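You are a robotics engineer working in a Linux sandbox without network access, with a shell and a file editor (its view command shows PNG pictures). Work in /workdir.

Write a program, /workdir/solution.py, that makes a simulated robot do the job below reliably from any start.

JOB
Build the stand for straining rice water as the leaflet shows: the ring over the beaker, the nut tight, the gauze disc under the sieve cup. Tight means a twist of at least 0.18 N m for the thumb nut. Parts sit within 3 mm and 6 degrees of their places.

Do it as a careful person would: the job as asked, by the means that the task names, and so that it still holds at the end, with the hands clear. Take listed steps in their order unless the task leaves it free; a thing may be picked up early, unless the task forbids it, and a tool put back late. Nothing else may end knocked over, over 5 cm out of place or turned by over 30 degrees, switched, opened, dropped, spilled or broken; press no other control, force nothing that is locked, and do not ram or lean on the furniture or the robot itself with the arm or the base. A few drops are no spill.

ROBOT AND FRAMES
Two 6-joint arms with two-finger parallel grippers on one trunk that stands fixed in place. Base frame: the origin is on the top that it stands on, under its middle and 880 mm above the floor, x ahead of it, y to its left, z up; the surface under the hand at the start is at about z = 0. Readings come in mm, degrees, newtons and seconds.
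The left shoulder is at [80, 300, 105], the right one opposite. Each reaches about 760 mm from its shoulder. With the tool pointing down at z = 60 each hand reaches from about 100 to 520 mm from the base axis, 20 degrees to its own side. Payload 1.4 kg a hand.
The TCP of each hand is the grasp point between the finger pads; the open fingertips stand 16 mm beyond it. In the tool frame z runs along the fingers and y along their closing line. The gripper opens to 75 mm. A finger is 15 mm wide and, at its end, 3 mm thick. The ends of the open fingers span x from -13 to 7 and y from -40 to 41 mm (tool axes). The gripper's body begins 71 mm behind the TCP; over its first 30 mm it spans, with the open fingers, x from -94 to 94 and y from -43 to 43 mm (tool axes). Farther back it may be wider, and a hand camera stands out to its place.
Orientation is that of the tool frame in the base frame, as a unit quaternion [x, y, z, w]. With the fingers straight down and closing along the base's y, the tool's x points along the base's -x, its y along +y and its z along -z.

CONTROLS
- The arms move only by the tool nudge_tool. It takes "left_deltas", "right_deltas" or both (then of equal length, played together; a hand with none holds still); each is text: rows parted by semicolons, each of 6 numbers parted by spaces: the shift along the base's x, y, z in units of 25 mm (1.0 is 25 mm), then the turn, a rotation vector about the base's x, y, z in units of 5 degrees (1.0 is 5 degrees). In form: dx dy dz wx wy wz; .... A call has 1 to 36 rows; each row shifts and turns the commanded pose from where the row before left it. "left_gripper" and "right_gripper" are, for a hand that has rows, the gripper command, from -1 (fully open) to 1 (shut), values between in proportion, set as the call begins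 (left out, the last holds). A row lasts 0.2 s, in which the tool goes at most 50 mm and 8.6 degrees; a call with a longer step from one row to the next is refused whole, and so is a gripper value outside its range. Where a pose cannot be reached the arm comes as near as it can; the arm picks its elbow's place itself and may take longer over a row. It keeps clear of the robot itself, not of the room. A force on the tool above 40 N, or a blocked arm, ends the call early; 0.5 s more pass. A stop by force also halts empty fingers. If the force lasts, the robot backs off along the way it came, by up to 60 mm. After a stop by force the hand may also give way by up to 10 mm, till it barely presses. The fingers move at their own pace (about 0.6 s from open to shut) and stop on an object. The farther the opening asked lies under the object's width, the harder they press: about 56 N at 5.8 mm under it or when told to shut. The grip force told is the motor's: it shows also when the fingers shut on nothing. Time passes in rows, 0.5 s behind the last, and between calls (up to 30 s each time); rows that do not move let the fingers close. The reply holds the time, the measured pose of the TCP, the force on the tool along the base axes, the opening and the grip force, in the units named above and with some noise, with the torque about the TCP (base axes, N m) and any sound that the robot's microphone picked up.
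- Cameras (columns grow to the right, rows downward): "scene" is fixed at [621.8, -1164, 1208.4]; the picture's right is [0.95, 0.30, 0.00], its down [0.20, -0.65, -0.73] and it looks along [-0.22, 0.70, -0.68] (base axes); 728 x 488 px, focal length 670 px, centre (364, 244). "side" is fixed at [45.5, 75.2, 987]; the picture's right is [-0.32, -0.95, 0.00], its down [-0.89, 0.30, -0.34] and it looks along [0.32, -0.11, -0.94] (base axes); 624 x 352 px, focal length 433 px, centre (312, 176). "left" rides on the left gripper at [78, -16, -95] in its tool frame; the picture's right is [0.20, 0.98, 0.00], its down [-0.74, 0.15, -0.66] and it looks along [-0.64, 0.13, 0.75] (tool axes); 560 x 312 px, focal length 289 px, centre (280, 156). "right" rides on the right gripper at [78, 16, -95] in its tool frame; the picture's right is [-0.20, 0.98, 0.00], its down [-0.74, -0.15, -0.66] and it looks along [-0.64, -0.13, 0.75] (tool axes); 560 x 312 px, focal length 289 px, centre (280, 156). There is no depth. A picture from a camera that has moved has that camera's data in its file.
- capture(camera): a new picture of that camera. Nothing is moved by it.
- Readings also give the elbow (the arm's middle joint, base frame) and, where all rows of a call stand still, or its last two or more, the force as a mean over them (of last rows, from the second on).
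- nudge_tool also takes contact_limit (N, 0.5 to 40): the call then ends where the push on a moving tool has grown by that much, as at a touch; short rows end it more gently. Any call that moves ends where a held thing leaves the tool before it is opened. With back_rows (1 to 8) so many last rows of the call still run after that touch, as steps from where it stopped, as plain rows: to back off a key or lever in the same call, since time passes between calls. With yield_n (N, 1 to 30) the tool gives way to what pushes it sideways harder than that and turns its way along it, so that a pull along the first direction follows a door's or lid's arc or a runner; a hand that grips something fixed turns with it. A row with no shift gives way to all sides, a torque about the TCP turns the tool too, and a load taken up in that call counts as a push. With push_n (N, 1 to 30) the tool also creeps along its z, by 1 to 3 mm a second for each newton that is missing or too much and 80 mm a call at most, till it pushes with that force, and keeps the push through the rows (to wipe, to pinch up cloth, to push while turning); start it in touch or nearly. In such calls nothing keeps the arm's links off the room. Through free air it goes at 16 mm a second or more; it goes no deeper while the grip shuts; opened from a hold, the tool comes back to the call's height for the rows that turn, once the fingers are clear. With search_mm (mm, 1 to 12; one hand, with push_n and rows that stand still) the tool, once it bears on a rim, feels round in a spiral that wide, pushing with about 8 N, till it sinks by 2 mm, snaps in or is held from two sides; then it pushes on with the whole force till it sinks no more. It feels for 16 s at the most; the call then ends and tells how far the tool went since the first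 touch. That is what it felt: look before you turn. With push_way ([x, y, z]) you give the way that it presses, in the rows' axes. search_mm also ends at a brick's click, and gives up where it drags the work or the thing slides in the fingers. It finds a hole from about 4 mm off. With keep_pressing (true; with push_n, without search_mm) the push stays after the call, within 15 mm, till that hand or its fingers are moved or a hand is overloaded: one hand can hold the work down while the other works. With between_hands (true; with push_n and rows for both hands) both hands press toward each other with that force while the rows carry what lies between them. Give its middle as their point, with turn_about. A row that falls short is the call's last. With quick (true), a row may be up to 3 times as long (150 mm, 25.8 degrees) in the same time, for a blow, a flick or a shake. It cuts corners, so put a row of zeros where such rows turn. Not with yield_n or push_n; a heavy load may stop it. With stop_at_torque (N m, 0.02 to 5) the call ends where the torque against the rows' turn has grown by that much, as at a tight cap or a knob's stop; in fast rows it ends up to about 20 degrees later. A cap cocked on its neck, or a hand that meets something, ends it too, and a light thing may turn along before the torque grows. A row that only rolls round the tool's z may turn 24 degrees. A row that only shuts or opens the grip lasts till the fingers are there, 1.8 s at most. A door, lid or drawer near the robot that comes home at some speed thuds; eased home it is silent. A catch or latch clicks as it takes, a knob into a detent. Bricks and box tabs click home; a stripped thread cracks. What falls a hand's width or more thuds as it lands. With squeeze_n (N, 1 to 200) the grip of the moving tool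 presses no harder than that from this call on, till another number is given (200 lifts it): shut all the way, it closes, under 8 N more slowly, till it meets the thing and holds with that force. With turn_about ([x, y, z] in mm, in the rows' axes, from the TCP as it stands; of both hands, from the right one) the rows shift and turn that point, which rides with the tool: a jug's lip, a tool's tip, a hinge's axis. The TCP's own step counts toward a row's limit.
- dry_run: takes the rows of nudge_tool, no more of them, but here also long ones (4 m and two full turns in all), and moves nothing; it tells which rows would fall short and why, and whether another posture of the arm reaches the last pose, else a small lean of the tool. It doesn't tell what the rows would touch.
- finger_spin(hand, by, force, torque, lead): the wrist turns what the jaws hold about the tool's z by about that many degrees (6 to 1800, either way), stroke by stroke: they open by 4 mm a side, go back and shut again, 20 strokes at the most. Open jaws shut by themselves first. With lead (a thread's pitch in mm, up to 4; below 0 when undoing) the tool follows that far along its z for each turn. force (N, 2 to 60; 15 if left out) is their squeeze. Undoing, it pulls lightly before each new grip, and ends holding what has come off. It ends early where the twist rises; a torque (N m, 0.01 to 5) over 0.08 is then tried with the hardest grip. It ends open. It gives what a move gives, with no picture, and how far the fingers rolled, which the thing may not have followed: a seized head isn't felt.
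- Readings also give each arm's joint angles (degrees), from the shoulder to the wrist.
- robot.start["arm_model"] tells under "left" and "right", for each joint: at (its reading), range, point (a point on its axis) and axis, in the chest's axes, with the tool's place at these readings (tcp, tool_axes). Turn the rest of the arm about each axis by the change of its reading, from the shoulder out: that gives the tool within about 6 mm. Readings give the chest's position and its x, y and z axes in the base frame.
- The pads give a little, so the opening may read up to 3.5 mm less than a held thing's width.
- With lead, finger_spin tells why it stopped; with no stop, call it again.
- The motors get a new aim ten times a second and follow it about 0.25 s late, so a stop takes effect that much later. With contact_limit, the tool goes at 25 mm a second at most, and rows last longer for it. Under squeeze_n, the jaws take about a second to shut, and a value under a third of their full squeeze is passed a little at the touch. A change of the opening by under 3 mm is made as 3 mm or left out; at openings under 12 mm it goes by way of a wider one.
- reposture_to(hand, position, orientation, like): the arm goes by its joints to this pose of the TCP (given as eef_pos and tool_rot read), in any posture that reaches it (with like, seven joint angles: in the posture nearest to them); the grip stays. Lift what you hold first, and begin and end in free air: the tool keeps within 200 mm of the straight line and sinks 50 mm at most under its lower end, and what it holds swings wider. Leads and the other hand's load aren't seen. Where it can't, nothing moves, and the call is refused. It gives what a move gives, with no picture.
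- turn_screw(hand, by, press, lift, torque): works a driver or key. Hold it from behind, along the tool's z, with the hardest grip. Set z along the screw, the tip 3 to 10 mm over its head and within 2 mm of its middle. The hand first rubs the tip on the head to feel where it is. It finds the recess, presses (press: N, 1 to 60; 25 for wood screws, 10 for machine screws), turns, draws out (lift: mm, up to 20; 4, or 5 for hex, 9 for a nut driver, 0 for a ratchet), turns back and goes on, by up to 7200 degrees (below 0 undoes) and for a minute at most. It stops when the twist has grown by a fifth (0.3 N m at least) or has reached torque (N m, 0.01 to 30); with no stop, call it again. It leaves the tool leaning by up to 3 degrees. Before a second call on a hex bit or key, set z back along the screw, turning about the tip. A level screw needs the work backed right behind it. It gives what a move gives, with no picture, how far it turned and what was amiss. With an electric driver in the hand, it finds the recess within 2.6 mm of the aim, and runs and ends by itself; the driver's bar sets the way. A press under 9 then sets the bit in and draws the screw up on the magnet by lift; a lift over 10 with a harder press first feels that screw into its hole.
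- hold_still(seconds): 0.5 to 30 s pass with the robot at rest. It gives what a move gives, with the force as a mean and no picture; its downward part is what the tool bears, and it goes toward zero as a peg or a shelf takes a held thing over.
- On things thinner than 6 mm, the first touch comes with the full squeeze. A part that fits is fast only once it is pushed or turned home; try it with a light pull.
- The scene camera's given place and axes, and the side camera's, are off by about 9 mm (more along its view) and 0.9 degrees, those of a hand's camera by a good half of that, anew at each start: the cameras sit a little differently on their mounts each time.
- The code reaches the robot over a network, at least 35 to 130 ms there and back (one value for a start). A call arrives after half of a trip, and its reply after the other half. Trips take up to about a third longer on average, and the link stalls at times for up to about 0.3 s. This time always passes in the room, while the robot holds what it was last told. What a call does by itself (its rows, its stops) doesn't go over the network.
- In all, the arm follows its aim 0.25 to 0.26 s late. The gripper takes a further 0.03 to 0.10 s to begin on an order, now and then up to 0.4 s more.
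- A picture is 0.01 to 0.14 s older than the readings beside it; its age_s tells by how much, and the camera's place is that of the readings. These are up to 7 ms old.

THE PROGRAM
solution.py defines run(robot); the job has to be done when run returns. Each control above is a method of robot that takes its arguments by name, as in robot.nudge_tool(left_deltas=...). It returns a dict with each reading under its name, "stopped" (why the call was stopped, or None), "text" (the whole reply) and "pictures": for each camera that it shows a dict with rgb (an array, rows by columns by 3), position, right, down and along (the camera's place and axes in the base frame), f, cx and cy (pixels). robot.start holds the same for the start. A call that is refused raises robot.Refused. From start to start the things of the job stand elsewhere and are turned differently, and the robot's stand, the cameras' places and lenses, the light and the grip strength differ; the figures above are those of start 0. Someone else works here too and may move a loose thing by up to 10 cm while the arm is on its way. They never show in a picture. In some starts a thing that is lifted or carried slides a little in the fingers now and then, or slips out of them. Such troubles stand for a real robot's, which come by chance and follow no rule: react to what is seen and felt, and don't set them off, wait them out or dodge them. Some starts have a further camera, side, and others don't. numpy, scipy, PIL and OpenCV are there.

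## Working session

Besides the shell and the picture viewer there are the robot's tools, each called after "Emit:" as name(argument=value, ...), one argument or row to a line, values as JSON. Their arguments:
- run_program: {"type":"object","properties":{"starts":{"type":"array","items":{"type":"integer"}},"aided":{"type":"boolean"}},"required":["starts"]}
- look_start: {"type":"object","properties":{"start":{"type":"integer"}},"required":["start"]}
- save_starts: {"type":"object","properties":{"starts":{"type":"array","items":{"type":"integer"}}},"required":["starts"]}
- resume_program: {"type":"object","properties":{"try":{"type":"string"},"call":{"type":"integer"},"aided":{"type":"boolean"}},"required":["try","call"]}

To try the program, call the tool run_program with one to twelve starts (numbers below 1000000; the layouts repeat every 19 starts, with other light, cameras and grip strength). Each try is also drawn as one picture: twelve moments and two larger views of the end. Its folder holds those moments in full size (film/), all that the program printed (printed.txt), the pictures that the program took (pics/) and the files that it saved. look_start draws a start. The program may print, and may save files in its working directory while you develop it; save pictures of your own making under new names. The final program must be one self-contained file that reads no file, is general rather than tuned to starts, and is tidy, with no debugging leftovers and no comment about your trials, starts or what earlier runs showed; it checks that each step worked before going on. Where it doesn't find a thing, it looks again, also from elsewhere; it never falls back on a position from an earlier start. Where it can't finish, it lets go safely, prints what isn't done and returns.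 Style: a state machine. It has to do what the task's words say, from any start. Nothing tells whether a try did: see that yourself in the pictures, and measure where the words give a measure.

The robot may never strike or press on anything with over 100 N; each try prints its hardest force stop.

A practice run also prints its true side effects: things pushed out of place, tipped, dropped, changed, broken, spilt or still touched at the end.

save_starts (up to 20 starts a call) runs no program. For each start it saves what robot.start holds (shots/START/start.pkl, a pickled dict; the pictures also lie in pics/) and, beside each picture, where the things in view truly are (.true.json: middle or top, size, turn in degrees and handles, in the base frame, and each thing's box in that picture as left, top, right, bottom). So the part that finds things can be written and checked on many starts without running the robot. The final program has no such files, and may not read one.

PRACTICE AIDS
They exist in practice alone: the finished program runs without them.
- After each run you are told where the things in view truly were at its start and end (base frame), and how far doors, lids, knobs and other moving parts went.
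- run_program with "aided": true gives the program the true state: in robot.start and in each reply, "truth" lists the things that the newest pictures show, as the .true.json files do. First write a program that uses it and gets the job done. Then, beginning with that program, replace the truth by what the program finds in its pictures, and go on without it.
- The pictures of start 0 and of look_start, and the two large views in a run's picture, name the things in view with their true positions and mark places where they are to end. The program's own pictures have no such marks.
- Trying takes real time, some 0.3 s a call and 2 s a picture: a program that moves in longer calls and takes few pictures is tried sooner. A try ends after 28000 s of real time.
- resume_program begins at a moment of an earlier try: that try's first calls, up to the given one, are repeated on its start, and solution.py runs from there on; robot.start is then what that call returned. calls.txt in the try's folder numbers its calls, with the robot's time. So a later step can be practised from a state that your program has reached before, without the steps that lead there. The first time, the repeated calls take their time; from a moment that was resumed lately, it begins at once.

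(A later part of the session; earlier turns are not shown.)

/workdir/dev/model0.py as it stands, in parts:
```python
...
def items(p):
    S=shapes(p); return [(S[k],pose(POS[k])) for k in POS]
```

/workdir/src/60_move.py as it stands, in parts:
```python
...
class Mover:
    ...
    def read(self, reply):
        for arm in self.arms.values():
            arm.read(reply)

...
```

```bash
cd /workdir && cat src/60_move.py src/70_job.py dev/hook.py dev/replay.py dev/lib.py dev/plantest.py
```

```text
# ------------------------------------------------------------------------------------------------------ motion

def eased(count):
    """Shares of a way that start and end gently."""
    return (1 - np.cos(np.arange(1, count + 1) / count * np.pi)) / 2


class Mover:
    """Moves the arms in joint space, leading each joint by its friction."""
    SUBSETS = np.array(list(itertools.product((0, 1), repeat=6)))
    SCATTER = np.array([.08, .12, .3, .12, .08, .12])       # of the smallest step of each joint
    REST = .55                                              # share of the lead that keeps a joint still

    def __init__(self, robot, arms, belief, planner):
        self.robot, self.arms, self.belief, self.planner = robot, arms, belief, planner

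    def read(self, reply):
        for arm in self.arms.values():
            arm.read(reply)

    def anchor(self, hand, T=None):
        """Sets the commanded pose anew, in the base frame; by default to where the tool is."""
        arm = self.arms[hand]
        T = arm.pose if T is None else T
        self.read(self.robot.reposture_to(hand=hand, position=origin(T).tolist(),
                                          orientation=Rotation.from_matrix(axes(T)).as_quat().tolist()))
        arm.command = arm.chain.solve(T, arm.reading)[0]
        arm.way = np.sign(arm.command - arm.reading)

    def send(self, hand, commands, **options):
        arm = self.arms[hand]
        rows = arm.rows(commands)
        for first in range(0, len(rows), 36):
            texts, ends = zip(*rows[first:first + 36])
            reply = self.robot.nudge_tool(**{hand + '_deltas': '; '.join(texts)}, **options)
            arm.command = ends[-1]
            self.read(reply)
            if reply['stopped']:
                self.anchor(hand)
                raise Setback(f'the {hand} arm stopped: {reply["stopped"]}')

    def holding_still(self, hand, share=REST):
        arm = self.arms[hand]
        return self.belief.joints(hand) - self.belief.bias(hand) + share * arm.lead(arm.way)

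    def jaws(self, hand, opening, squeeze=None):
        """Opens the fingers so far, or shuts them with that squeeze, with the arm's joints at rest."""
        options = {hand + '_gripper': float(1 - 2 * opening / WIDEST)}
        if squeeze:
            options['squeeze_n'] = squeeze
        if abs(self.holding_still(hand) - self.arms[hand].command).max() > 1.5:
            self.send(hand, [self.holding_still(hand)] * 2)
        self.send(hand, [self.arms[hand].command], **options)
        self.arms[hand].opening = opening

    def follow(self, hand, path, free=True, **options):
        """Goes along true postures; in free air it learns the joints' friction from where they end."""
        arm, bias = self.arms[hand], self.belief.bias(hand)
        anchor = turning = self.belief.joints(hand)
        commands = []
        for i, joints in enumerate(path):
            ahead = path[min(i + 1, len(path) - 1)] - anchor
            way = np.where(abs(ahead) > .12, np.sign(ahead), arm.way)
            turning, arm.way = np.where(way != arm.way, anchor, turning), way
            anchor = np.where((joints - anchor) * way > 0, joints, anchor)
            commands.append(anchor - bias + arm.lead(way))
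        self.send(hand, commands, **options)
        lags = (arm.command + bias - self.belief.joints(hand)) * arm.way
        if free and abs(lags).max() > 5:
            self.anchor(hand)
            raise Setback(f'the {hand} arm is held up')
        for j in np.flatnonzero(free & (abs(anchor - turning) > 1.5)):
            side = int(arm.way[j] > 0)
            arm.leads[side, j] += .3 * (np.clip(lags[j], .2 * FRICTION[j], 2 * FRICTION[j]) - arm.leads[side, j])

    def travel(self, hand, goal, pace=24):
        """Goes to a posture by a free way, at about that many mm a row."""
        corners = self.planner.route(hand, goal)
        lengths = np.r_[0, np.cumsum(norm(np.diff(corners, axis=0) * [6, 6, 5, 4, 4, 4]))]
        marks = eased(int(lengths[-1] / pace) + 3) * lengths[-1]
        self.follow(hand, np.array([np.interp(marks, lengths, column) for column in corners.T]).T)

    def reach(self, hand, goal, pace=24):
        joints, margin = self.planner.solve(hand, goal)
        if margin < 2:
            raise Setback(f'out of the {hand} arm\'s reach')
        self.travel(hand, joints, pace)

    def line(self, hand, goal, pace=6, free=True):
        """Moves the tool straight to a pose."""
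        tool = self.belief.pose(hand)
        step = gap(tool, goal)
        shares = eased(int(max(norm(step[:3]), 3 * norm(step[3:])) / pace) + 3)
        path, margins = self.planner.solve(hand, moved(tool, np.outer(shares, step)), self.belief.joints(hand))
        if margins.min() < min(margins[0], 1):
            raise Setback(f'out of the {hand} arm\'s reach')
        self.follow(hand, path, free)

    def jacobian(self, hand, point):
        """Shift of a point that rides with the tool, and the tool's turn, for one degree of each joint."""
        base = self.belief.values['base']
        J = self.arms[hand].chain.jacobian(self.belief.joints(hand), place(inverse(base), point))[1]
        return np.vstack([axes(base) @ J[:3], axes(base) @ J[3:]])

    def trim(self, hand, goal, key, tolerance, rounds=10):
        """Brings the tool to a pose by small steps of the fewest joints; key is the tool's point that counts."""
        arm = self.arms[hand]
        for _ in range(rounds):
            tool, before = self.belief.pose(hand), self.belief.joints(hand)
            miss = np.r_[place(goal, key) - place(tool, key), gap(tool, goal)[3:]] / tolerance
            if abs(miss).max() < 1:
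                return True
            J = self.jacobian(hand, place(tool, key)) / np.array(tolerance)[:, None] * self.SUBSETS[:, None]
            Jt = np.swapaxes(J, 1, 2)
            steps = np.linalg.solve(Jt @ J + .1 * np.eye(6), (Jt @ miss)[..., None])[..., 0]
            scatter = (norm(Jt) * (self.SCATTER + .2 * np.minimum(abs(steps), 1))) ** 2
            costs = norm((J @ steps[..., None])[..., 0] - miss) ** 2 + .5 * scatter.sum(1)
            step = steps[1 + np.argmin(costs[1:])]
            active, large = abs(step) > .02, abs(step) > .7
            arm.way = np.where(active, np.sign(step), arm.way)
            side, here = (arm.way > 0).astype(int), before - self.belief.bias(hand)
            rest = here + self.REST * arm.lead(arm.way)
            slide = here + step + arm.lead(arm.way)
            kick = np.where(active, here + arm.way * arm.kicks[side, range(6)] + 2 * step, rest)
            commands = [np.where(large, slide, rest), np.where(large, slide, kick), np.where(large, slide, rest + step)]
            self.send(hand, commands + [rest + step] * int(large.any()))
            short = (before + step - self.belief.joints(hand)) * arm.way
            for j in np.flatnonzero(active & ~large):
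                change = np.clip(short[j], -.4, .3) + .12 * (short[j] > .7 * abs(step[j]))
                arm.kicks[side[j], j] = np.clip(arm.kicks[side[j], j] + change, .6 * FRICTION[j], 2.4 * FRICTION[j])
        return False

    def arc(self, hand, point):
        """How a point moves for each mm that the shoulder joint alone lowers it."""
        shift = self.jacobian(hand, point)[:3, 1]
        return shift / -shift[2]

    def dip(self, hand, point, depth):
        """Lowers a point by the shoulder joint alone, so that the other joints' friction keeps its way exact."""
        arm = self.arms[hand]
        step = np.eye(6)[1] * -depth / self.jacobian(hand, point)[2, 1]
        arm.way = np.where(step, np.sign(step), arm.way)
        start = self.holding_still(hand, np.where(step, 1, self.REST))
        self.send(hand, start + np.outer(np.linspace(0, 1, int(depth) + 2), step))

    def press(self, hand, point, force, wiggle=0):
        """Pushes straight down at a point for a moment, if asked with a sideways force that circles."""
        arm = self.arms[hand]
        J = self.jacobian(hand, point)[:3]
        forces = np.outer([.35, .7, 1, 1], -force * Z)
        if wiggle:
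            forces = np.vstack([forces, np.tile(circle(wiggle, -force, 6), (2, 1)), forces[-1]])
        sinking = np.linalg.lstsq(self.jacobian(hand, point), np.r_[-Z, 0, 0, 0], rcond=None)[0]
        arm.way = np.sign(sinking)
        start = self.holding_still(hand, ramp(abs(sinking), 0, .05))
        self.send(hand, start + forces @ J / RAD / 1000 / STIFFNESS)
        self.send(hand, [self.holding_still(hand, .3)] * 2)


# --------------------------------------------------------------------------------------------------------- job

class Job:
    """The state machine. Each state is a method that returns the next state, or None at the end."""

    def __init__(self, robot):
        self.robot = robot
        self.arms = {hand: Arm(hand, robot.start) for hand in HANDS}
        self.belief = Belief(self.arms, robot.start)
        self.eyes = Eyes(robot, self.arms, self.belief)
        self.planner = Planner(self.arms, self.belief, self.eyes)
        self.mover = Mover(robot, self.arms, self.belief, self.planner)
        self.todo, self.plan, self.setbacks = list(PARTS), None, 0
        self.eyes.loose = set(PARTS)

    def run(self):
        state = self.survey
        while state:
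            try:
                state = state()
            except (Setback, self.robot.Refused) as trouble:
                print(f'{self.name}: {trouble}')
                state = self.recover

    @property
    def name(self):
        return self.todo[0]

    def goal(self, spin=None):
        """Where the present part belongs."""
        part = PARTS[self.name]
        base = self.belief.pose(part.base)
        seat = base @ pose(part.seat)
        if part.base == 'post':
            seat = seat @ yawed(wrap(heading(base), 90) - heading(base))
        spin = HEADINGS.get(self.name, 0) if spin is None else spin
        return seat if self.name == 'ring' else seat @ yawed(spin - heading(seat))

    def park(self, hand):
        side = 1 if hand == 'left' else -1
        joints = self.arms[hand].chain.solve(pose((230, 300 * side, 200), aim(-20 * side, 20)))[0]
        if abs(joints - self.belief.joints(hand)).max() > 5:
            self.mover.travel(hand, joints)

    def survey(self):
        """Looks at the board from both sides, and finds it and the parts."""
        belief, eyes = self.belief, self.eyes
        for hand, side in zip(HANDS, (1, -1)):
            self.mover.anchor(hand, pose((235, 215 * side, 175), aim(-36 * side, 12)))
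        for hand in HANDS:
            eyes.capture(hand)
        if not eyes.find_board('left'):
            return None
        eyes.fit(['right'], list(FIXTURES), 70)
        for hand in HANDS:
            eyes.set_balance(hand)
            eyes.fit([hand], [hand])
        for name in PARTS:
            eyes.search(HANDS, name)
        return self.choose

    def choose(self):
        if self.name not in self.belief:
            return self.seek
        plans = self.planner.grasps(self.name, self.goal())
        if not plans:
            raise Setback('no grasp')
        self.plan = plans[0]
        return self.approach

    def seek(self):
        """Looks for the present part from one place after another."""
        spots = [(-110, 140), (40, 160), (120, -60), (-110, -140), (-220, 130), (20, -150), (-220, -100), (-40, 0)]
        for spot in spots:
            hand = HANDS[int(spot[1] < 0)]
            joints = self.planner.viewpoint(hand, circle(50, 20, 12, spot), (240, 290))
            if joints is not None:
                self.mover.travel(hand, joints)
                self.eyes.look([hand])
                if self.eyes.search([hand], self.name):
                    return self.choose
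        raise Setback('not found')

    def approach(self):
        """Brings the open hand before the part and makes sure that it still lies there."""
        name, plan, belief = self.name, self.plan, self.belief
        self.park(OTHER[plan.hand])
        planned = belief.pose(name)
        self.mover.reach(plan.hand, backed(planned @ plan.hold, 45))
        if not self.eyes.look([plan.hand], name):
            belief.forget(name)
            return self.seek
        change = gap(planned, belief.pose(name))
        return self.choose if norm(change[:3]) > 12 or norm(change[3:]) > 12 else self.grasp

    def grasp(self):
        name, plan, belief, mover = self.name, self.plan, self.belief, self.mover
        hand = plan.hand
        mover.jaws(hand, plan.grip.opening)
        for height, tolerance in ((14, 2), (0, 1.2)):
            goal = backed(belief.pose(name) @ plan.hold, height)
            mover.line(hand, goal)
            mover.trim(hand, goal, (0, 0, 10), [tolerance] * 3 + [1.5] * 3, 6)
            if height and not self.eyes.look([hand], name):
                raise Setback('lost from sight')
        mover.jaws(hand, 0, PARTS[name].squeeze)
        belief.attach(name, hand)
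        if abs(self.arms[hand].width - plan.grip.width) > 5:
            raise Setback('missed')
        return self.lift

    def lift(self):
        name, hand = self.name, self.plan.hand
        self.mover.line(hand, raised(self.belief.pose(hand), PARTS[name].draw), free=False)
        if not self.eyes.look([hand], name):
            raise Setback('not seen in the hand')
        return self.carry

    def tool_for(self, T):
        return T @ inverse(self.belief.values[self.name])

    def carry(self):
        """Brings the part over its place, and the other hand's camera to where it sees that from the side."""
        name, hand, part = self.name, self.plan.hand, PARTS[self.name]
        goal = self.goal(self.plan.spin)
        self.mover.reach(hand, self.tool_for(raised(goal, part.clear)), 16)
        mouth = place(goal, [0, 0, part.entry + 56 * (name == 'cone') - 8 * (name == 'cone')])
        targets = mouth + np.vstack([circle(min(part.mesh.radius, 30), z, 8) for z in (-12, 0, 12, 24)])
        sight = mouth - origin(self.belief.camera(hand)[0])
        joints = self.planner.viewpoint(OTHER[hand], targets, (190, 230, 280), (name, part.base), sight)
        if joints is None:
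            raise Setback('no viewpoint')
        self.mover.travel(OTHER[hand], joints)
        return self.align

    def key(self):
        """The point of the held part that meets its guide first, in the tool's frame."""
        return place(self.belief.values[self.name], [0, 0, 48 * (self.name == 'cone')])

    def align(self):
        name, hand, part, mover = self.name, self.plan.hand, PARTS[self.name], self.mover
        height = part.clear
        for _ in range(9):
            if not self.eyes.look([OTHER[hand], hand], name):
                raise Setback('not seen in the hand')
            tool, key = self.belief.pose(hand), self.key()
            lower = max(part.entry + 4, 35 * (name == 'ring' and height > 35))
            goal = self.tool_for(raised(self.goal(self.plan.spin), lower))
            goal = pose((mover.arc(hand, place(tool, key)) + Z) * -4) @ goal
            miss = place(goal, key) - place(tool, key)
            if height == lower and norm(miss[:2]) < part.slack and abs(miss[2]) < 2 and norm(gap(tool, goal)[3:]) < 2:
                return self.insert
            if height != lower:
                mover.line(hand, goal, 4)
            height = lower
            mover.trim(hand, goal, key, [part.slack / 2] * 2 + [1.3, 1, 1, 1.2])
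        return self.insert

    def insert(self):
        name, hand, part, mover = self.name, self.plan.hand, PARTS[self.name], self.mover
        key, goal = self.key(), self.tool_for(self.goal(self.plan.spin))

        def height():
            return (place(self.belief.pose(hand), key) - place(goal, key))[2]
        mover.dip(hand, place(self.belief.pose(hand), key), height() - part.entry + 3)
        while height() > 2.5:
            before = height()
            mover.line(hand, raised(goal, max(before - 14, -1)), 3, free=False)
            if before - height() < 2:
                break
        mover.press(hand, place(self.belief.pose(hand), key), part.push)
        self.eyes.look([OTHER[hand], hand], name)
        if self.misfit()[2] > 2:
            mover.press(hand, place(self.belief.pose(hand), key), part.push * 1.5, 2.5)
            self.eyes.look([OTHER[hand], hand], name)
        return self.release

    def misfit(self):
        """The step from the present part's place to where it is."""
        return gap(self.goal(self.plan.spin), self.belief.pose(self.name))

    def release(self):
        name, plan = self.name, self.plan
        self.belief.detach(name)
        self.mover.jaws(plan.hand, min(plan.grip.opening, plan.grip.width + 16))
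        self.mover.line(plan.hand, backed(self.belief.pose(plan.hand), 30))
        self.mover.jaws(plan.hand, WIDEST)
        return self.check

    def check(self):
        seen = self.eyes.look([OTHER[self.plan.hand], self.plan.hand], self.name)
        misfit = self.misfit()
        print(self.name, seen, np.round(misfit, 1))
        self.eyes.loose.discard(self.name)
        self.todo.pop(0)
        for hand in HANDS:
            self.park(hand)
        return self.choose if self.todo else None

    def recover(self):
        return None


def run(robot):
    Job(robot).run()


# ======================= development hook (not part of the final program)
import pickle, time, traceback
np.set_printoptions(precision=2, suppress=True, linewidth=220)
LOG = open('log.txt', 'w') if 'REPLAY' not in globals() else REPLAY
class Recorder:
    def __init__(self, robot):
        self.robot, self.start, self.Refused, self.calls = robot, robot.start, robot.Refused, []
        self.calls.append(('start', {}, robot.start))
    def __getattr__(self, name):
        def call(**kw):
            try: r = getattr(self.robot, name)(**kw)
            except self.Refused as e:
                self.calls.append((name, kw, str(e))); raise
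            slim = dict(r); slim['pictures'] = {k: {a: b for a, b in v.items() if a != 'rgb'} for k, v in (r.get('pictures') or {}).items()}
            self.calls.append((name, kw, slim)); return r
        return call
JOB = []
def say(*a):
    print('%3d' % (len(JOB[0].robot.calls) - 1), *a, file=LOG)
def wrap_method(cls, name, after):
    old = getattr(cls, name)
    def new(self, *a, **k):
        n = len(JOB[0].robot.calls); out = old(self, *a, **k); after(self, out, len(JOB[0].robot.calls) - n, *a, **k); return out
    new.__name__ = name; setattr(cls, name, new)
def p6(T): return np.r_[origin(T), rotvec(axes(T))]
def state_hook(name):
    old = getattr(Job, name)
    def new(self):
        say('==', name, self.todo[:1]); return old(self)
    new.__name__ = name; setattr(Job, name, new)
import inspect
for _n in STATES if 'STATES' in globals() else 'survey choose seek approach grasp lift carry align insert release check recover screw tighten finish set_down review'.split():
    if hasattr(Job, _n): state_hook(_n)
def after_look(self, out, n, hands, focus=None):
    j = JOB[0]; s = ''
    if focus and focus in self.belief:
        s = 'at %s' % p6(self.belief.pose(focus))
        if focus in self.belief.holders and j.plan and j.todo and focus == j.name: s += ' misfit %s slip %s' % (j.misfit(), p6(j.plan.hold @ self.belief.values[focus]) if False else gap(inverse(j.plan.hold), self.belief.values[focus]))
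    say('look', ''.join(h[0] for h in hands), focus, out, s, '|', ' '.join(RATES)); RATES.clear()
    if 'on_look' in globals(): on_look(self, hands, focus)
RATES = []
wrap_method(Eyes, 'look', after_look)
def after_fit(self, out, n, hands, names, *a): RATES.append('%s=%.2f' % (names[0] if len(names) == 1 else 'fix', out))
wrap_method(Eyes, 'fit', after_fit)
def after_rate(self, out, n, hands, name): RATES[-1] += '(%.1f)' % out
wrap_method(Eyes, 'rate', after_rate)
def after_search(self, out, n, hands, name):
    say('search', name, out, p6(self.belief.pose(name)) if name in self.belief else '', '|', ' '.join(RATES)); RATES.clear()
wrap_method(Eyes, 'search', after_search)
def after_trim(self, out, n, hand, goal, key, tol, *a):
    T = self.belief.pose(hand); say('trim', out, n, np.r_[place(T, key) - place(goal, key), gap(goal, T)[3:]])
wrap_method(Mover, 'trim', after_trim)
def after_line(self, out, n, hand, goal, *a, **k): say('line', hand[0], 'off', gap(goal, self.belief.pose(hand)), 'F', self.arms[hand].wrench, 'w', self.arms[hand].width)
wrap_method(Mover, 'line', after_line)
def after_push(self, out, n, hand, *a, **k):
    j = JOB[0]; say('dip/press', a[1:], j.misfit() if j.name in self.belief else '')
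wrap_method(Mover, 'dip', after_push); wrap_method(Mover, 'press', after_push)
def after_jaws(self, out, n, hand, *a): say('jaws', hand[0], a, self.arms[hand].width)
wrap_method(Mover, 'jaws', after_jaws)
def after_grasps(self, out, n, *a, **k):
    say('grasps', len(out), [(p.hand, round(float(tilt(p.hold @ pose(R=np.diag([-1, 1, -1.]))))), round(float(np.arctan2(p.hold[1, 2], p.hold[0, 2]) / RAD)), round(float(p.spin))) for p in out[:3]])
wrap_method(Planner, 'grasps', after_grasps)
def after_route(self, out, n, hand, goal): say('route', hand[0], len(out), 'to', origin(self.tools(hand, goal)), goal.round())
wrap_method(Planner, 'route', after_route)
def run(robot):
    rec = Recorder(robot); job = Job(rec); JOB[:] = [job]
    try:
        if 'setup' in globals(): setup(job)
        job.run()
    except Exception:
        print(traceback.format_exc()[-1500:])
    finally:
        if 'REPLAY' not in globals():
            pickle.dump(rec.calls, open('calls.pkl', 'wb')); LOG.close()
"""replay.py RUNDIR [call numbers to draw ...]: replays the recorded replies through the run's own (or with 'new', the present) code"""
import sys,glob,os
args=sys.argv[1:]; RUN=args[0]; REPLAY=open('/tmp/replay.txt','w')
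if 'new' in args:
    for _f in sorted(glob.glob('/workdir/src/*.py'))+['/workdir/dev/hook.py']: exec(compile(open(_f).read(),_f,'exec'))
else: exec(compile(open(RUN+'/solution.py').read(),RUN+'/solution.py','exec'))
exec(open('/workdir/dev/dbg.py').read())
from PIL import Image
WANT=[int(a) for a in args[1:] if a.isdigit()]; IMS=[]; LABS=[]
class Done(BaseException): pass
class Player:
    class Refused(Exception): pass
    def __init__(s): s.calls=pickle.load(open(RUN+'/calls.pkl','rb')); s.start=s.calls[0][2]; s.i=0
    def __getattr__(s,name):
        def call(**kw):
            s.i+=1
            if s.i>=len(s.calls) or (WANT and s.i>max(WANT)+1): raise Done
            n,k,r=s.calls[s.i]
            if n!=name: print('diverged at',s.i,n,name); raise Done
            if isinstance(r,str): raise s.Refused(r)
            r=dict(r); r['pictures']={c:dict(p,rgb=np.array(Image.open('%s/pics/%03d_%s.png'%(RUN,s.i,c)).convert('RGB'))) for c,p in r['pictures'].items()}
            return r
        return call
P=Player()
def on_look(eyes,hands,focus):
    if any(P.i-len(hands)<w<=P.i for w in WANT):
        for h in hands:
            names=[n for n in THINGS if n in eyes.belief]+list(HANDS)
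            IMS.append(paint(eyes.views[h],[t[1][0] for t in eyes.measure([h],names,4)],1.6)); LABS.append('%d %s %s'%(P.i,h,focus))
for a in args:
    if a.endswith('.py'): exec(open(a).read())
try: run(P)
except Done: pass
REPLAY.close()
if IMS: mont(IMS,'/workdir/v/a.png',2,1,LABS)
import glob
for _f in sorted(glob.glob('/workdir/src/*.py')): exec(compile(open(_f).read(),_f,'exec'))
exec(open('/workdir/dev/dbg.py').read())
exec(open('dev/lib.py').read())
import json
N={'square post':('post',79),'filter cone':('cone',46),'sieve lid':('lid',15.5),'thumb nut':('nut',8),'gauze disc':('disc',9),'ring arm':('ring',10),'sieve cup':('cup',17),'measuring beaker':('beaker',42.5)}
def truth(s):
    t={}
    for c in('side','left','right','scene'):
        try: t.update({x['name']:x for x in json.load(open('shots/%d/pics/000_%s.true.json'%(s,c)))['things']})
        except FileNotFoundError: pass
    return t
def make(s):
    st=pickle.load(open('shots/%d/start.pkl'%s,'rb')); t={**truth(s+19),**truth(s)}
    class R: start=st
    j=Job(R); b=np.array(t['strainer parts board']['centre'])*[1,1,0]; j.belief.reset('base',pose(-b),np.ones(6))
    for k,(n,dz) in N.items():
        if PARTS[n].home is not None: T=PARTS[n].home
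        else:
            x=t[k]; c=np.array(x['centre'])-b; R_=turn(x['yaw']*Z*(n=='cup'))
            if x['tilt']>60: R_=turn((x['yaw'])*Z)@ON_SIDE
            elif x['tilt']>5: R_=turn(-x['tilt']*Y)
            T=pose(c-R_@PARTS[n].mesh.centre,R_)
        j.belief.reset(n,T,np.ones(6))
    for h in HANDS: j.eyes.views[h]=View(st['pictures'][h])
    return j,b
def put(j,h,q): j.arms[h].reading=q.copy(); j.arms[h].command=q.copy()
if __name__=='__main__':
  for s in map(int,sys.argv[1:]) if sys.argv[1:] else range(19):
    j,b=make(s); out=[]; t0=time.time()
    while j.todo:
        for h,sd in zip(HANDS,(1,-1)): put(j,h,j.arms[h].chain.solve(pose((230,300*sd,200),aim(-20*sd,20)))[0])
        n=j.name; P=j.planner.grasps(n,j.goal())
        if P:
            p=P[0]; g=j.goal(p.spin); z=(g@p.hold)[:3,2]; o='%s %s%d/%d'%(n,p.hand[0],tilt(p.hold@pose(R=np.diag([-1,1,-1.]))),np.arctan2(z[1],z[0])/RAD)
            put(j,p.hand,j.planner.solve(p.hand,raised(g@p.hold,PARTS[n].clear))[0]); part=PARTS[n]
            mouth=place(g,[0,0,part.entry+48*(n=='cone')]); tg=mouth+np.vstack([circle(min(part.mesh.radius,30),z,8) for z in(-12,0,12,24)]); sight=mouth-origin(j.belief.camera(p.hand)[0])
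            q=j.planner.viewpoint(OTHER[p.hand],tg,(190,230,280),(n,part.base),sight)
            if q is None: o+=' NOVIEW'
            else: put(j,OTHER[p.hand],q); v=mouth-origin(j.belief.camera(OTHER[p.hand])[0]); o+=' v%d/%d'%(np.arccos(unit(v[:2])@unit(sight[:2]))/RAD,norm(v))
            out.append(o)
        else: g=j.goal(); out.append(n+' NONE')
        j.belief.reset(n,g,np.ones(6)); j.todo.pop(0)
    print(s,b[:2],' | '.join(out),'%.0fs'%(time.time()-t0))
```

```bash
cd /workdir && cat dev/dbg.py dev/mont.py dev/crop.py; cat runs/011_start25/log.txt; ls runs/011_start25 runs/011_start25/pics
```

```text
import sys; sys.path.insert(0,'/workdir/dev')
from mont import mont
import pickle, time
np.set_printoptions(precision=2,suppress=True,linewidth=200)
def paint(view,pts,scale=2,flip=True,gamma=.75,cols=((0,255,255),(255,0,255),(255,255,0),(0,255,0),(255,0,0))):
    im=cv2.resize((255*(np.clip(view.raw,0,255)/255)**gamma).astype(np.uint8),None,fx=scale,fy=scale,interpolation=cv2.INTER_CUBIC)
    for k,uv in enumerate(pts):
        for u in uv:
            x,y=int((u[0]+.5)*scale),int((u[1]+.5)*scale)
            if 0<=x<im.shape[1]-1 and 0<=y<im.shape[0]-1: im[y:y+1+(scale>1.5),x:x+1+(scale>1.5)]=cols[k%len(cols)]
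    return np.ascontiguousarray(im[::-1,::-1]) if flip else im
import sys
from PIL import Image, ImageDraw
def mont(files,out,cols=3,scale=1,labels=None):
    ims=[Image.open(f).convert('RGB') if isinstance(f,str) else Image.fromarray(f) for f in files]
    w=int(max(i.size[0] for i in ims)*scale); h=int(max(i.size[1] for i in ims)*scale)
    rows=(len(ims)+cols-1)//cols
    M=Image.new('RGB',(w*cols,h*rows))
    for i,im in enumerate(ims):
        if scale!=1: im=im.resize((int(im.size[0]*scale),int(im.size[1]*scale)),Image.BICUBIC)
        lab=labels[i] if labels else (files[i].split('/')[-1] if isinstance(files[i],str) else str(i))
        ImageDraw.Draw(im).text((3,3),lab,fill=(255,255,0))
        M.paste(im,(w*(i%cols),h*(i//cols)))
    M.save(out)
if __name__=='__main__':
    mont(sys.argv[4:],sys.argv[1],int(sys.argv[2]),float(sys.argv[3]))
import sys; sys.path.insert(0,'/workdir/dev')
from mont import *; import pickle, numpy as np, cv2
def crops(ims,spec,out,cols=4,size=440,gamma=0.8):
    o=[];lab=[]
    for i,x,y,r in spec:
        im=ims[i]; M=np.array([[size/(2*r),0,-(x-r)*size/(2*r)],[0,size/(2*r),-(y-r)*size/(2*r)]])
        c=cv2.warpAffine(im,M,(size,size),flags=cv2.INTER_CUBIC)
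        o.append((255*(c/255.)**gamma).astype(np.uint8)); lab.append(str(i))
    mont(o,out,cols,1,lab)
if __name__=='__main__':
    L=[e for e in pickle.load(open('/workdir/runs/005_start25/log.pkl','rb')) if 'pic' in e]
    ims=[np.ascontiguousarray(e['pic']['rgb'][::-1,::-1]) for e in L]
    crops(ims,[(6,465,230,65),(12,260,190,75),(8,265,185,45),(27,268,115,45),(26,270,190,30),(13,245,195,50),(24,150,270,70),(15,270,180,80),(6,275,165,80),(5,265,160,70),(19,280,160,70),(17,270,205,60)],'/workdir/v/a.png')
  0 == survey ['post']
  4 search post True [117.68  39.73  12.12   0.16  -0.16   0.01] | fix=0.39 fix=0.43 left=0.51 right=0.50 post=0.52(1.6) post=0.18(0.5) post=0.18(0.5) post=0.15(0.4) post=0.15(0.5) post=0.17(0.5) post=0.13(0.4) post=0.15(0.4) post=0.10(0.3) post=0.14(0.4) post=0.16(0.5)
  4 search beaker True [-128.64  143.79   11.98   -0.1    -0.16   -2.56] | beaker=0.29(1.5) beaker=0.13(0.4) beaker=0.11(0.4) beaker=0.14(0.6) beaker=0.12(0.5)
  4 search ring True [-100.86   49.23   19.74   -0.17   -0.15   -0.28] | ring=0.35(1.2) ring=0.11(0.4) ring=0.10(0.3) ring=0.26(0.9) ring=0.08(0.3) ring=0.24(0.8)
  4 search nut True [130.71 -44.21  25.92  50.42  79.39 -50.41] | nut=0.38(1.3) nut=0.43(1.4) nut=0.36(1.2) nut=0.45(1.5) nut=0.41(1.4) nut=0.38(1.3) nut=0.42(1.4) nut=0.40(1.3) nut=0.39(1.3) nut=0.39(1.3)
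  4 search cone True [105.5  155.7   14.3   -0.22  -0.07  -0.22] | cone=0.62(1.9) cone=0.11(0.3) cone=0.00(0.0) cone=0.11(0.3) cone=0.00(0.0)
  4 search disc True [  0.13 138.79  11.88  -0.07  -0.07   0.03] | disc=0.61(2.0) disc=0.16(0.5)
  4 search cup True [   7.26 -152.63   12.01   -0.05   -0.03    0.47] | cup=0.55(1.7) cup=0.52(1.6) cup=0.55(1.7) cup=0.64(1.9) cup=0.58(1.8)
  4 search lid True [-101.36 -152.83   12.08   -0.28   -0.1    -0.87] | lid=0.58(1.7) lid=0.13(0.4)
  4 == choose ['post']
  4 grasps 8 [('left', 30, 0, 0), ('left', 35, 0, 0), ('left', 40, 0, 0)]
  4 == approach ['post']
  4 route r 2 to [-157.64 -294.62  199.96] [ -2. -27. 107.  81.  83. -21.]
  5 route l 3 to [105.47  40.07 155.28] [ 34.  45.  37.  73. 106.  30.]
  7 look l post True at [118.14  38.94  12.14  -0.27  -0.31   2.26] | fix=0.41 post=0.38(1.1)
  7 == grasp ['post']
  9 jaws l (56,) 56.1
 10 line l off [-1.13  0.42 -0.53  0.21  0.24  0.12] F [-0.4   0.1   0.9   0.01  0.07 -0.02] w 56.1
 10 trim True 0 [-1.17  0.46 -0.55  0.21  0.24  0.12]
 11 look l post True at [118.07  38.32  12.14  -0.47  -0.5    0.72] | fix=0.54 post=0.39(1.2)
 12 line l off [-0.99  0.31 -7.4   0.47  0.8   0.28] F [ 4.1  -3.6   1.2   0.01  0.03  0.04] w 56.1
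runs/011_start25:
calls.pkl
calls.txt
film
film.png
log.txt
pics
printed.txt
solution.py

runs/011_start25/pics:
000_left.json
000_left.png
000_right.json
000_right.png
000_scene.json
000_scene.png
000_side.json
000_side.png
003_left.json
003_left.png
004_right.json
004_right.png
009_left.json
009_left.png
013_left.json
013_left.png
```

View /workdir/start0/pics/000_scene.png

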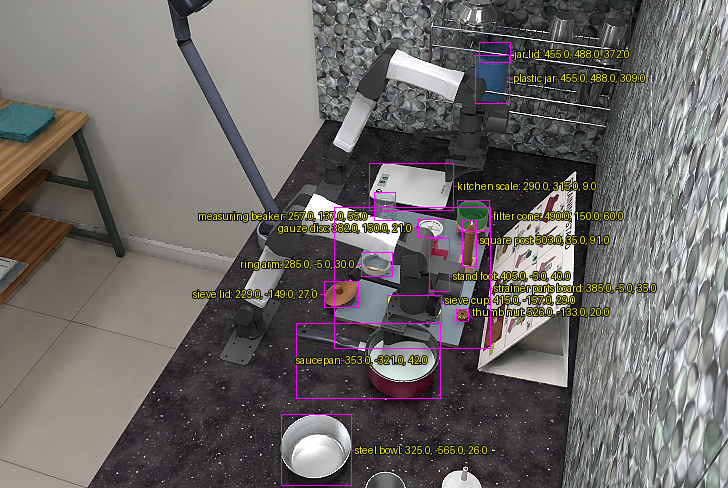

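```bash
cd /workdir && cut -c1-260 runs/011_start25/calls.txt; python3 - <<'E'
import pickle,numpy as np
np.set_printoptions(precision=2,suppress=True,linewidth=200)
C=pickle.load(open('runs/011_start25/calls.pkl','rb'))
for i,(n,k,r) in enumerate(C):
    print(i,n,{a:(b if not isinstance(b,str) else '%d rows'%(b.count(';')+1)) for a,b in k.items() if a not in('position','orientation')}, r.get('t'), r.get('left_eef_pos'), r.get('left_joint angles'), list(r.get('pictures') or {}))
print(C[12][1]); print(C[12][2]['text'])
print(C[7][2].keys(), C[7][2]['text'])
E
```

```text
1 1.3 s reposture_to
2 2.5 s reposture_to
3 2.6 s capture
4 2.7 s capture
5 13.7 s nudge_tool
6 19.7 s nudge_tool
7 19.8 s capture
8 20.9 s nudge_tool
9 21.9 s nudge_tool
10 23.9 s nudge_tool
11 24.0 s capture
12 25.7 s nudge_tool
0 start {} 0.0 [399.2, 292.1, 114.9] [0.7, 24.8, 0.0, 76.6, 78.5, 89.0, 1.2] ['scene', 'right', 'left', 'side']
1 reposture_to {'hand': '1 rows'} 1.3 [237.8, 213.3, 178.9] [26.1, -16.9, 0.0, 105.6, 78.4, 88.1, -7.9] []
2 reposture_to {'hand': '1 rows'} 2.5 [237.9, 213.6, 178.7] [26.1, -16.9, 0.0, 105.6, 78.4, 88.1, -8.4] []
3 capture {'camera': '1 rows'} None None None ['left']
4 capture {'camera': '1 rows'} None None None ['right']
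5 nudge_tool {'right_deltas': '10 rows'} 13.7 [237.3, 213.6, 178.0] [26.2, -16.9, 0.0, 105.8, 78.4, 88.1, -8.4] []
6 nudge_tool {'left_deltas': '25 rows'} 19.7 [498.2, 40.7, 147.7] [33.0, 44.8, 0.0, 38.3, 72.1, 105.0, 31.2] []
7 capture {'camera': '1 rows'} None None None ['left']
8 nudge_tool {'left_deltas': '2 rows'} 20.9 [499.2, 39.6, 149.9] [33.1, 44.8, 0.0, 37.9, 72.0, 105.2, 31.3] []
9 nudge_tool {'left_deltas': '1 rows', 'left_gripper': -0.4933333333333334} 21.9 [499.3, 39.7, 150.0] [33.0, 44.8, 0.0, 37.9, 72.0, 105.2, 31.3] []
10 nudge_tool {'left_deltas': '7 rows'} 23.9 [503.0, 38.7, 120.2] [33.0, 44.9, 0.0, 44.3, 67.0, 105.8, 33.4] []
11 capture {'camera': '1 rows'} None None None ['left']
12 nudge_tool {'left_deltas': '5 rows'} 25.7 [504.4, 37.6, 100.8] [32.7, 44.0, 0.0, 50.5, 61.6, 104.7, 32.0] []
{'left_deltas': '-0.15936 -0.13487 0.96621 -0.42266 -0.29386 -0.55257; 0.02901 -0.00747 -0.12107 -0.02562 -0.03223 -0.07436; 0.03596 -0.00930 -0.14949 -0.03178 -0.04006 -0.09194; 0.02915 -0.00756 -0.12083 -0.02578 -0.03255 -0.07440; 0.01114 -0.00289 -0.04613 -0.00986 -0.01246 -0.02842'}
t: 25.7
left_eef_pos: [504.4, 37.6, 100.8]
left_tool_rot: [-0.02, 0.97, -0.005, 0.241]
left_force: [4.1, -3.6, 1.2]
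left_wrist_torque: [0.01, 0.03, 0.04]
left_gripper_width: 56.1
left_grip_force: 0.0
left_joint angles: [32.7, 44.0, 0.0, 50.5, 61.6, 104.7, 32.0]
left_elbow: [231.1, 190.1, 294.9]
right_eef_pos: [229.1, -296.2, 203.8]
right_tool_rot: [-0.2, 0.961, 0.038, 0.189]
right_force: [0.8, 0.5, 0.5]
right_wrist_torque: [0.0, -0.02, -0.04]
right_gripper_width: 75.0
right_grip_force: 0.1
right_joint angles: [-1.7, -28.4, 0.0, 107.1, 81.0, 80.9, -23.5]
right_elbow: [-44.8, -297.0, 336.9]
left joints allow a turn about the tool's z of: [150.0, -80.0]
chest position: [-0.2, 0.0, 105.2]
chest axes: [[1.0, 0.0, 0.0], [0.0, 1.0, 0.0], [0.0, 0.0, 1.0]]
dict_keys(['stopped', 'text', 'taken', 'pictures']) taken
```

```bash
cd /workdir && python3 - <<'E'
import json
d=json.load(open('shots/25/pics/000_scene.true.json'))
for x in d['things']: print(x)
E
python3 dev/replay.py runs/011_start25 4 7 11; cat /tmp/replay.txt | cut -c1-150 | tail -8
```

```text
{'name': 'square post', 'centre': [503.0, 35.0, 91.0], 'size': [22.0, 22.0, 158.0], 'yaw': -90.0, 'tilt': 0, 'foot_top_z': [12.0, 170.0], 'box': [340, 103, 356, 141]}
{'name': 'measuring beaker', 'centre': [260.0, 138.0, 55.0], 'size': [57.0, 57.0, 85.0], 'yaw': 158.0, 'tilt': 0, 'foot_top_z': [12.0, 97.0], 'box': [267, 253, 307, 292]}
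{'name': 'ring arm', 'centre': [285.0, -5.0, 30.0], 'size': [127.0, 78.0, 20.0], 'yaw': -90.0, 'tilt': 0, 'foot_top_z': [20.0, 40.0], 'box': [337, 236, 413, 282]}
{'name': 'filter cone', 'centre': [490.0, 150.0, 60.0], 'size': [78.0, 78.0, 92.0], 'yaw': -90.0, 'tilt': 0, 'foot_top_z': [14.0, 106.0], 'box': [252, 105, 303, 159]}
{'name': 'gauze disc', 'centre': [386.0, 133.0, 21.0], 'size': [68.0, 68.0, 18.0], 'yaw': -54.0, 'tilt': 0, 'foot_top_z': [12.0, 30.0], 'box': [274, 184, 314, 223]}
{'name': 'sieve cup', 'centre': [415.0, -157.0, 29.0], 'size': [127.0, 83.0, 34.0], 'yaw': 0.0, 'tilt': 0, 'foot_top_z': [12.0, 46.0], 'box': [438, 143, 489, 218]}
{'name': 'sieve lid', 'centre': [285.0, -157.0, 28.0], 'size': [86.0, 86.0, 31.0], 'yaw': -90.0, 'tilt': 0, 'foot_top_z': [12.0, 43.0], 'box': [439, 232, 490, 283]}
{'name': 'thumb nut', 'centre': [524.0, -59.0, 20.0], 'size': [28.0, 28.0, 16.0], 'yaw': -45.0, 'tilt': 0, 'foot_top_z': [12.0, 28.0], 'box': [395, 115, 411, 132]}
{'name': 'saucepan', 'centre': [353.0, -321.0, 42.0], 'size': [313.0, 161.0, 84.0], 'yaw': -175.0, 'tilt': 0, 'foot_top_z': [0.0, 84.0], 'handles': [[265.0, -328.0, 73.0]], 'box': [508, 130, 611, 308]}
{'name': 'kitchen scale', 'centre': [290.0, 315.0, 9.0], 'size': [170.0, 220.0, 18.0], 'yaw': -88.0, 'tilt': 0, 'foot_top_z': [0.0, 18.0], 'box': [139, 196, 239, 327]}
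{'name': 'kitchen scale tare button', 'centre': [206.0, 257.0, 19.0], 'handles': [[206.0, 257.0, 21.0]], 'moves': 'slides', 'axis': [0.0, 0.0, -1.0], 'now': -0.0, 'shut_open': [0.0, 2.0], 'box': [215, 304, 226, 315]}
{'name': 'plastic jar', 'centre': [455.0, 488.0, 309.0], 'size': [84.0, 84.0, 137.0], 'yaw': -90.0, 'tilt': 0, 'foot_top_z': [240.0, 377.0], 'box': [0, 78, 46, 154]}
{'name': 'steel bowl', 'centre': [325.0, -565.0, 26.0], 'size': [132.0, 132.0, 53.0], 'yaw': -90.0, 'tilt': 0, 'foot_top_z': [0.0, 53.0], 'box': [679, 186, 728, 267]}
{'name': 'stand foot', 'centre': [405.0, -5.0, 40.0], 'size': [150.0, 90.0, 56.0], 'yaw': -90.0, 'tilt': 0, 'foot_top_z': [12.0, 68.0], 'box': [330, 164, 418, 218]}
{'name': 'strainer parts board', 'centre': [385.0, -5.0, 35.0], 'size': [420.0, 300.0, 70.0], 'yaw': -90.0, 'tilt': 0, 'foot_top_z': [0.0, 70.0], 'box': [253, 118, 499, 292]}
{'name': 'strainer leaflet', 'centre': [664.0, 85.0, 133.0], 'size': [420.0, 193.0, 265.0], 'yaw': -92.0, 'tilt': 0, 'foot_top_z': [0.0, 265.0], 'box': [175, 0, 449, 107]}
=', name, self.todo[:1]); return old(self)
                                           ~~~^^^^^^
  File "runs/011_start25/solution.py", line 1393, in approach
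    if not self.eyes.look([plan.hand], name):
           ~~~~~~~~~~~~~~^^^^^^^^^^^^^^^^^^^
  File "runs/011_start25/solution.py", line 1533, in new
    n = len(JOB[0].robot.calls); out = old(self, *a, **k); after(self, out, len(JOB[0].robot.calls) - n, *a, **k); return out
                                       ~~~^^^^^^^^^^^^^^^
  File "runs/011_start25/solution.py", line 964, in look
    self.capture(hand)
    ~~~~~~~~~~~~^^^^^^
  File "runs/011_start25/solution.py", line 760, in capture
    view = View(self.robot.capture(camera=hand)['pictures'][hand], self.gains[hand])
                ~~~~~~~~~~~~~~~~~~^^^^^^^^^^^^^
  File "runs/011_start25/solution.py", line 1521, in call
    try: r = getattr(self.robot, name)(**kw)
             ~~~~~~~~~~~~~~~~~~~~~~~~~^^^^^^
  File "/workdir/dev/replay.py", line 21, in call
    r=dict(r); r['pictures']={c:dict(p,rgb=np.array(Image.open('%s/pics/%03d_%s.png'%(RUN,s.i,c)).convert('RGB'))) for c,p in r['pictures'].items()}
                                                    ~~~~~~~~~~^^^^^^^^^^^^^^^^^^^^^^^^^^^^^^^^^^^
    fp = builtins.open(filename, "rb")
FileNotFoundError: [Errno 2] No such file or directory: 'runs/011_start25/pics/007_left.png'

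  4 search disc True [  0.13 138.81  11.87  -0.08  -0.06  -0.27] | disc=0.61(2.0) disc=0.16(0.5)
  4 search cup True [   7.26 -152.63   12.01   -0.05   -0.03    0.48] | cup=0.55(1.7) cup=0.52(1.6) cup=0.54(1.6) cup=0.64(1.9) cup=0.56(1.7)
  4 search lid True [-101.39 -152.79   12.07   -0.29   -0.1    -0.2 ] | lid=0.58(1.7) lid=0.13(0.4)
  4 == choose ['post']
  4 grasps 8 [('left', 30, 0, 0), ('left', 35, 0, 0), ('left', 40, 0, 0)]
  4 == approach ['post']
  4 route r 2 to [-157.99 -294.8   200.03] [ -2. -27. 107.  81.  83. -21.]
  5 route l 3 to [105.54  40.04 155.26] [ 34.  45.  37.  73. 106.  30.]
```

```bash
cd /workdir && python3 - <<'E'
s=open('dev/replay.py').read()
s=s.replace("s.start=s.calls[0][2]; s.i=0","s.start=s.calls[0][2]; s.i=0; s.pics=sorted([f for f in glob.glob(RUN+'/pics/*.png') if '/000_' not in f],key=lambda f:int(os.path.basename(f).split('_')[0]))")
s=s.replace("Image.open('%s/pics/%03d_%s.png'%(RUN,s.i,c))","Image.open(s.pics.pop(0))")
open('dev/replay.py','w').write(s)
E
python3 dev/replay.py runs/011_start25 7 11 | tail -3
```

```text
                               ~~~~~~~~~~~~~~^~~~~~~~~~~~~
TypeError: can't multiply sequence by non-int of type 'numpy.bool'
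```

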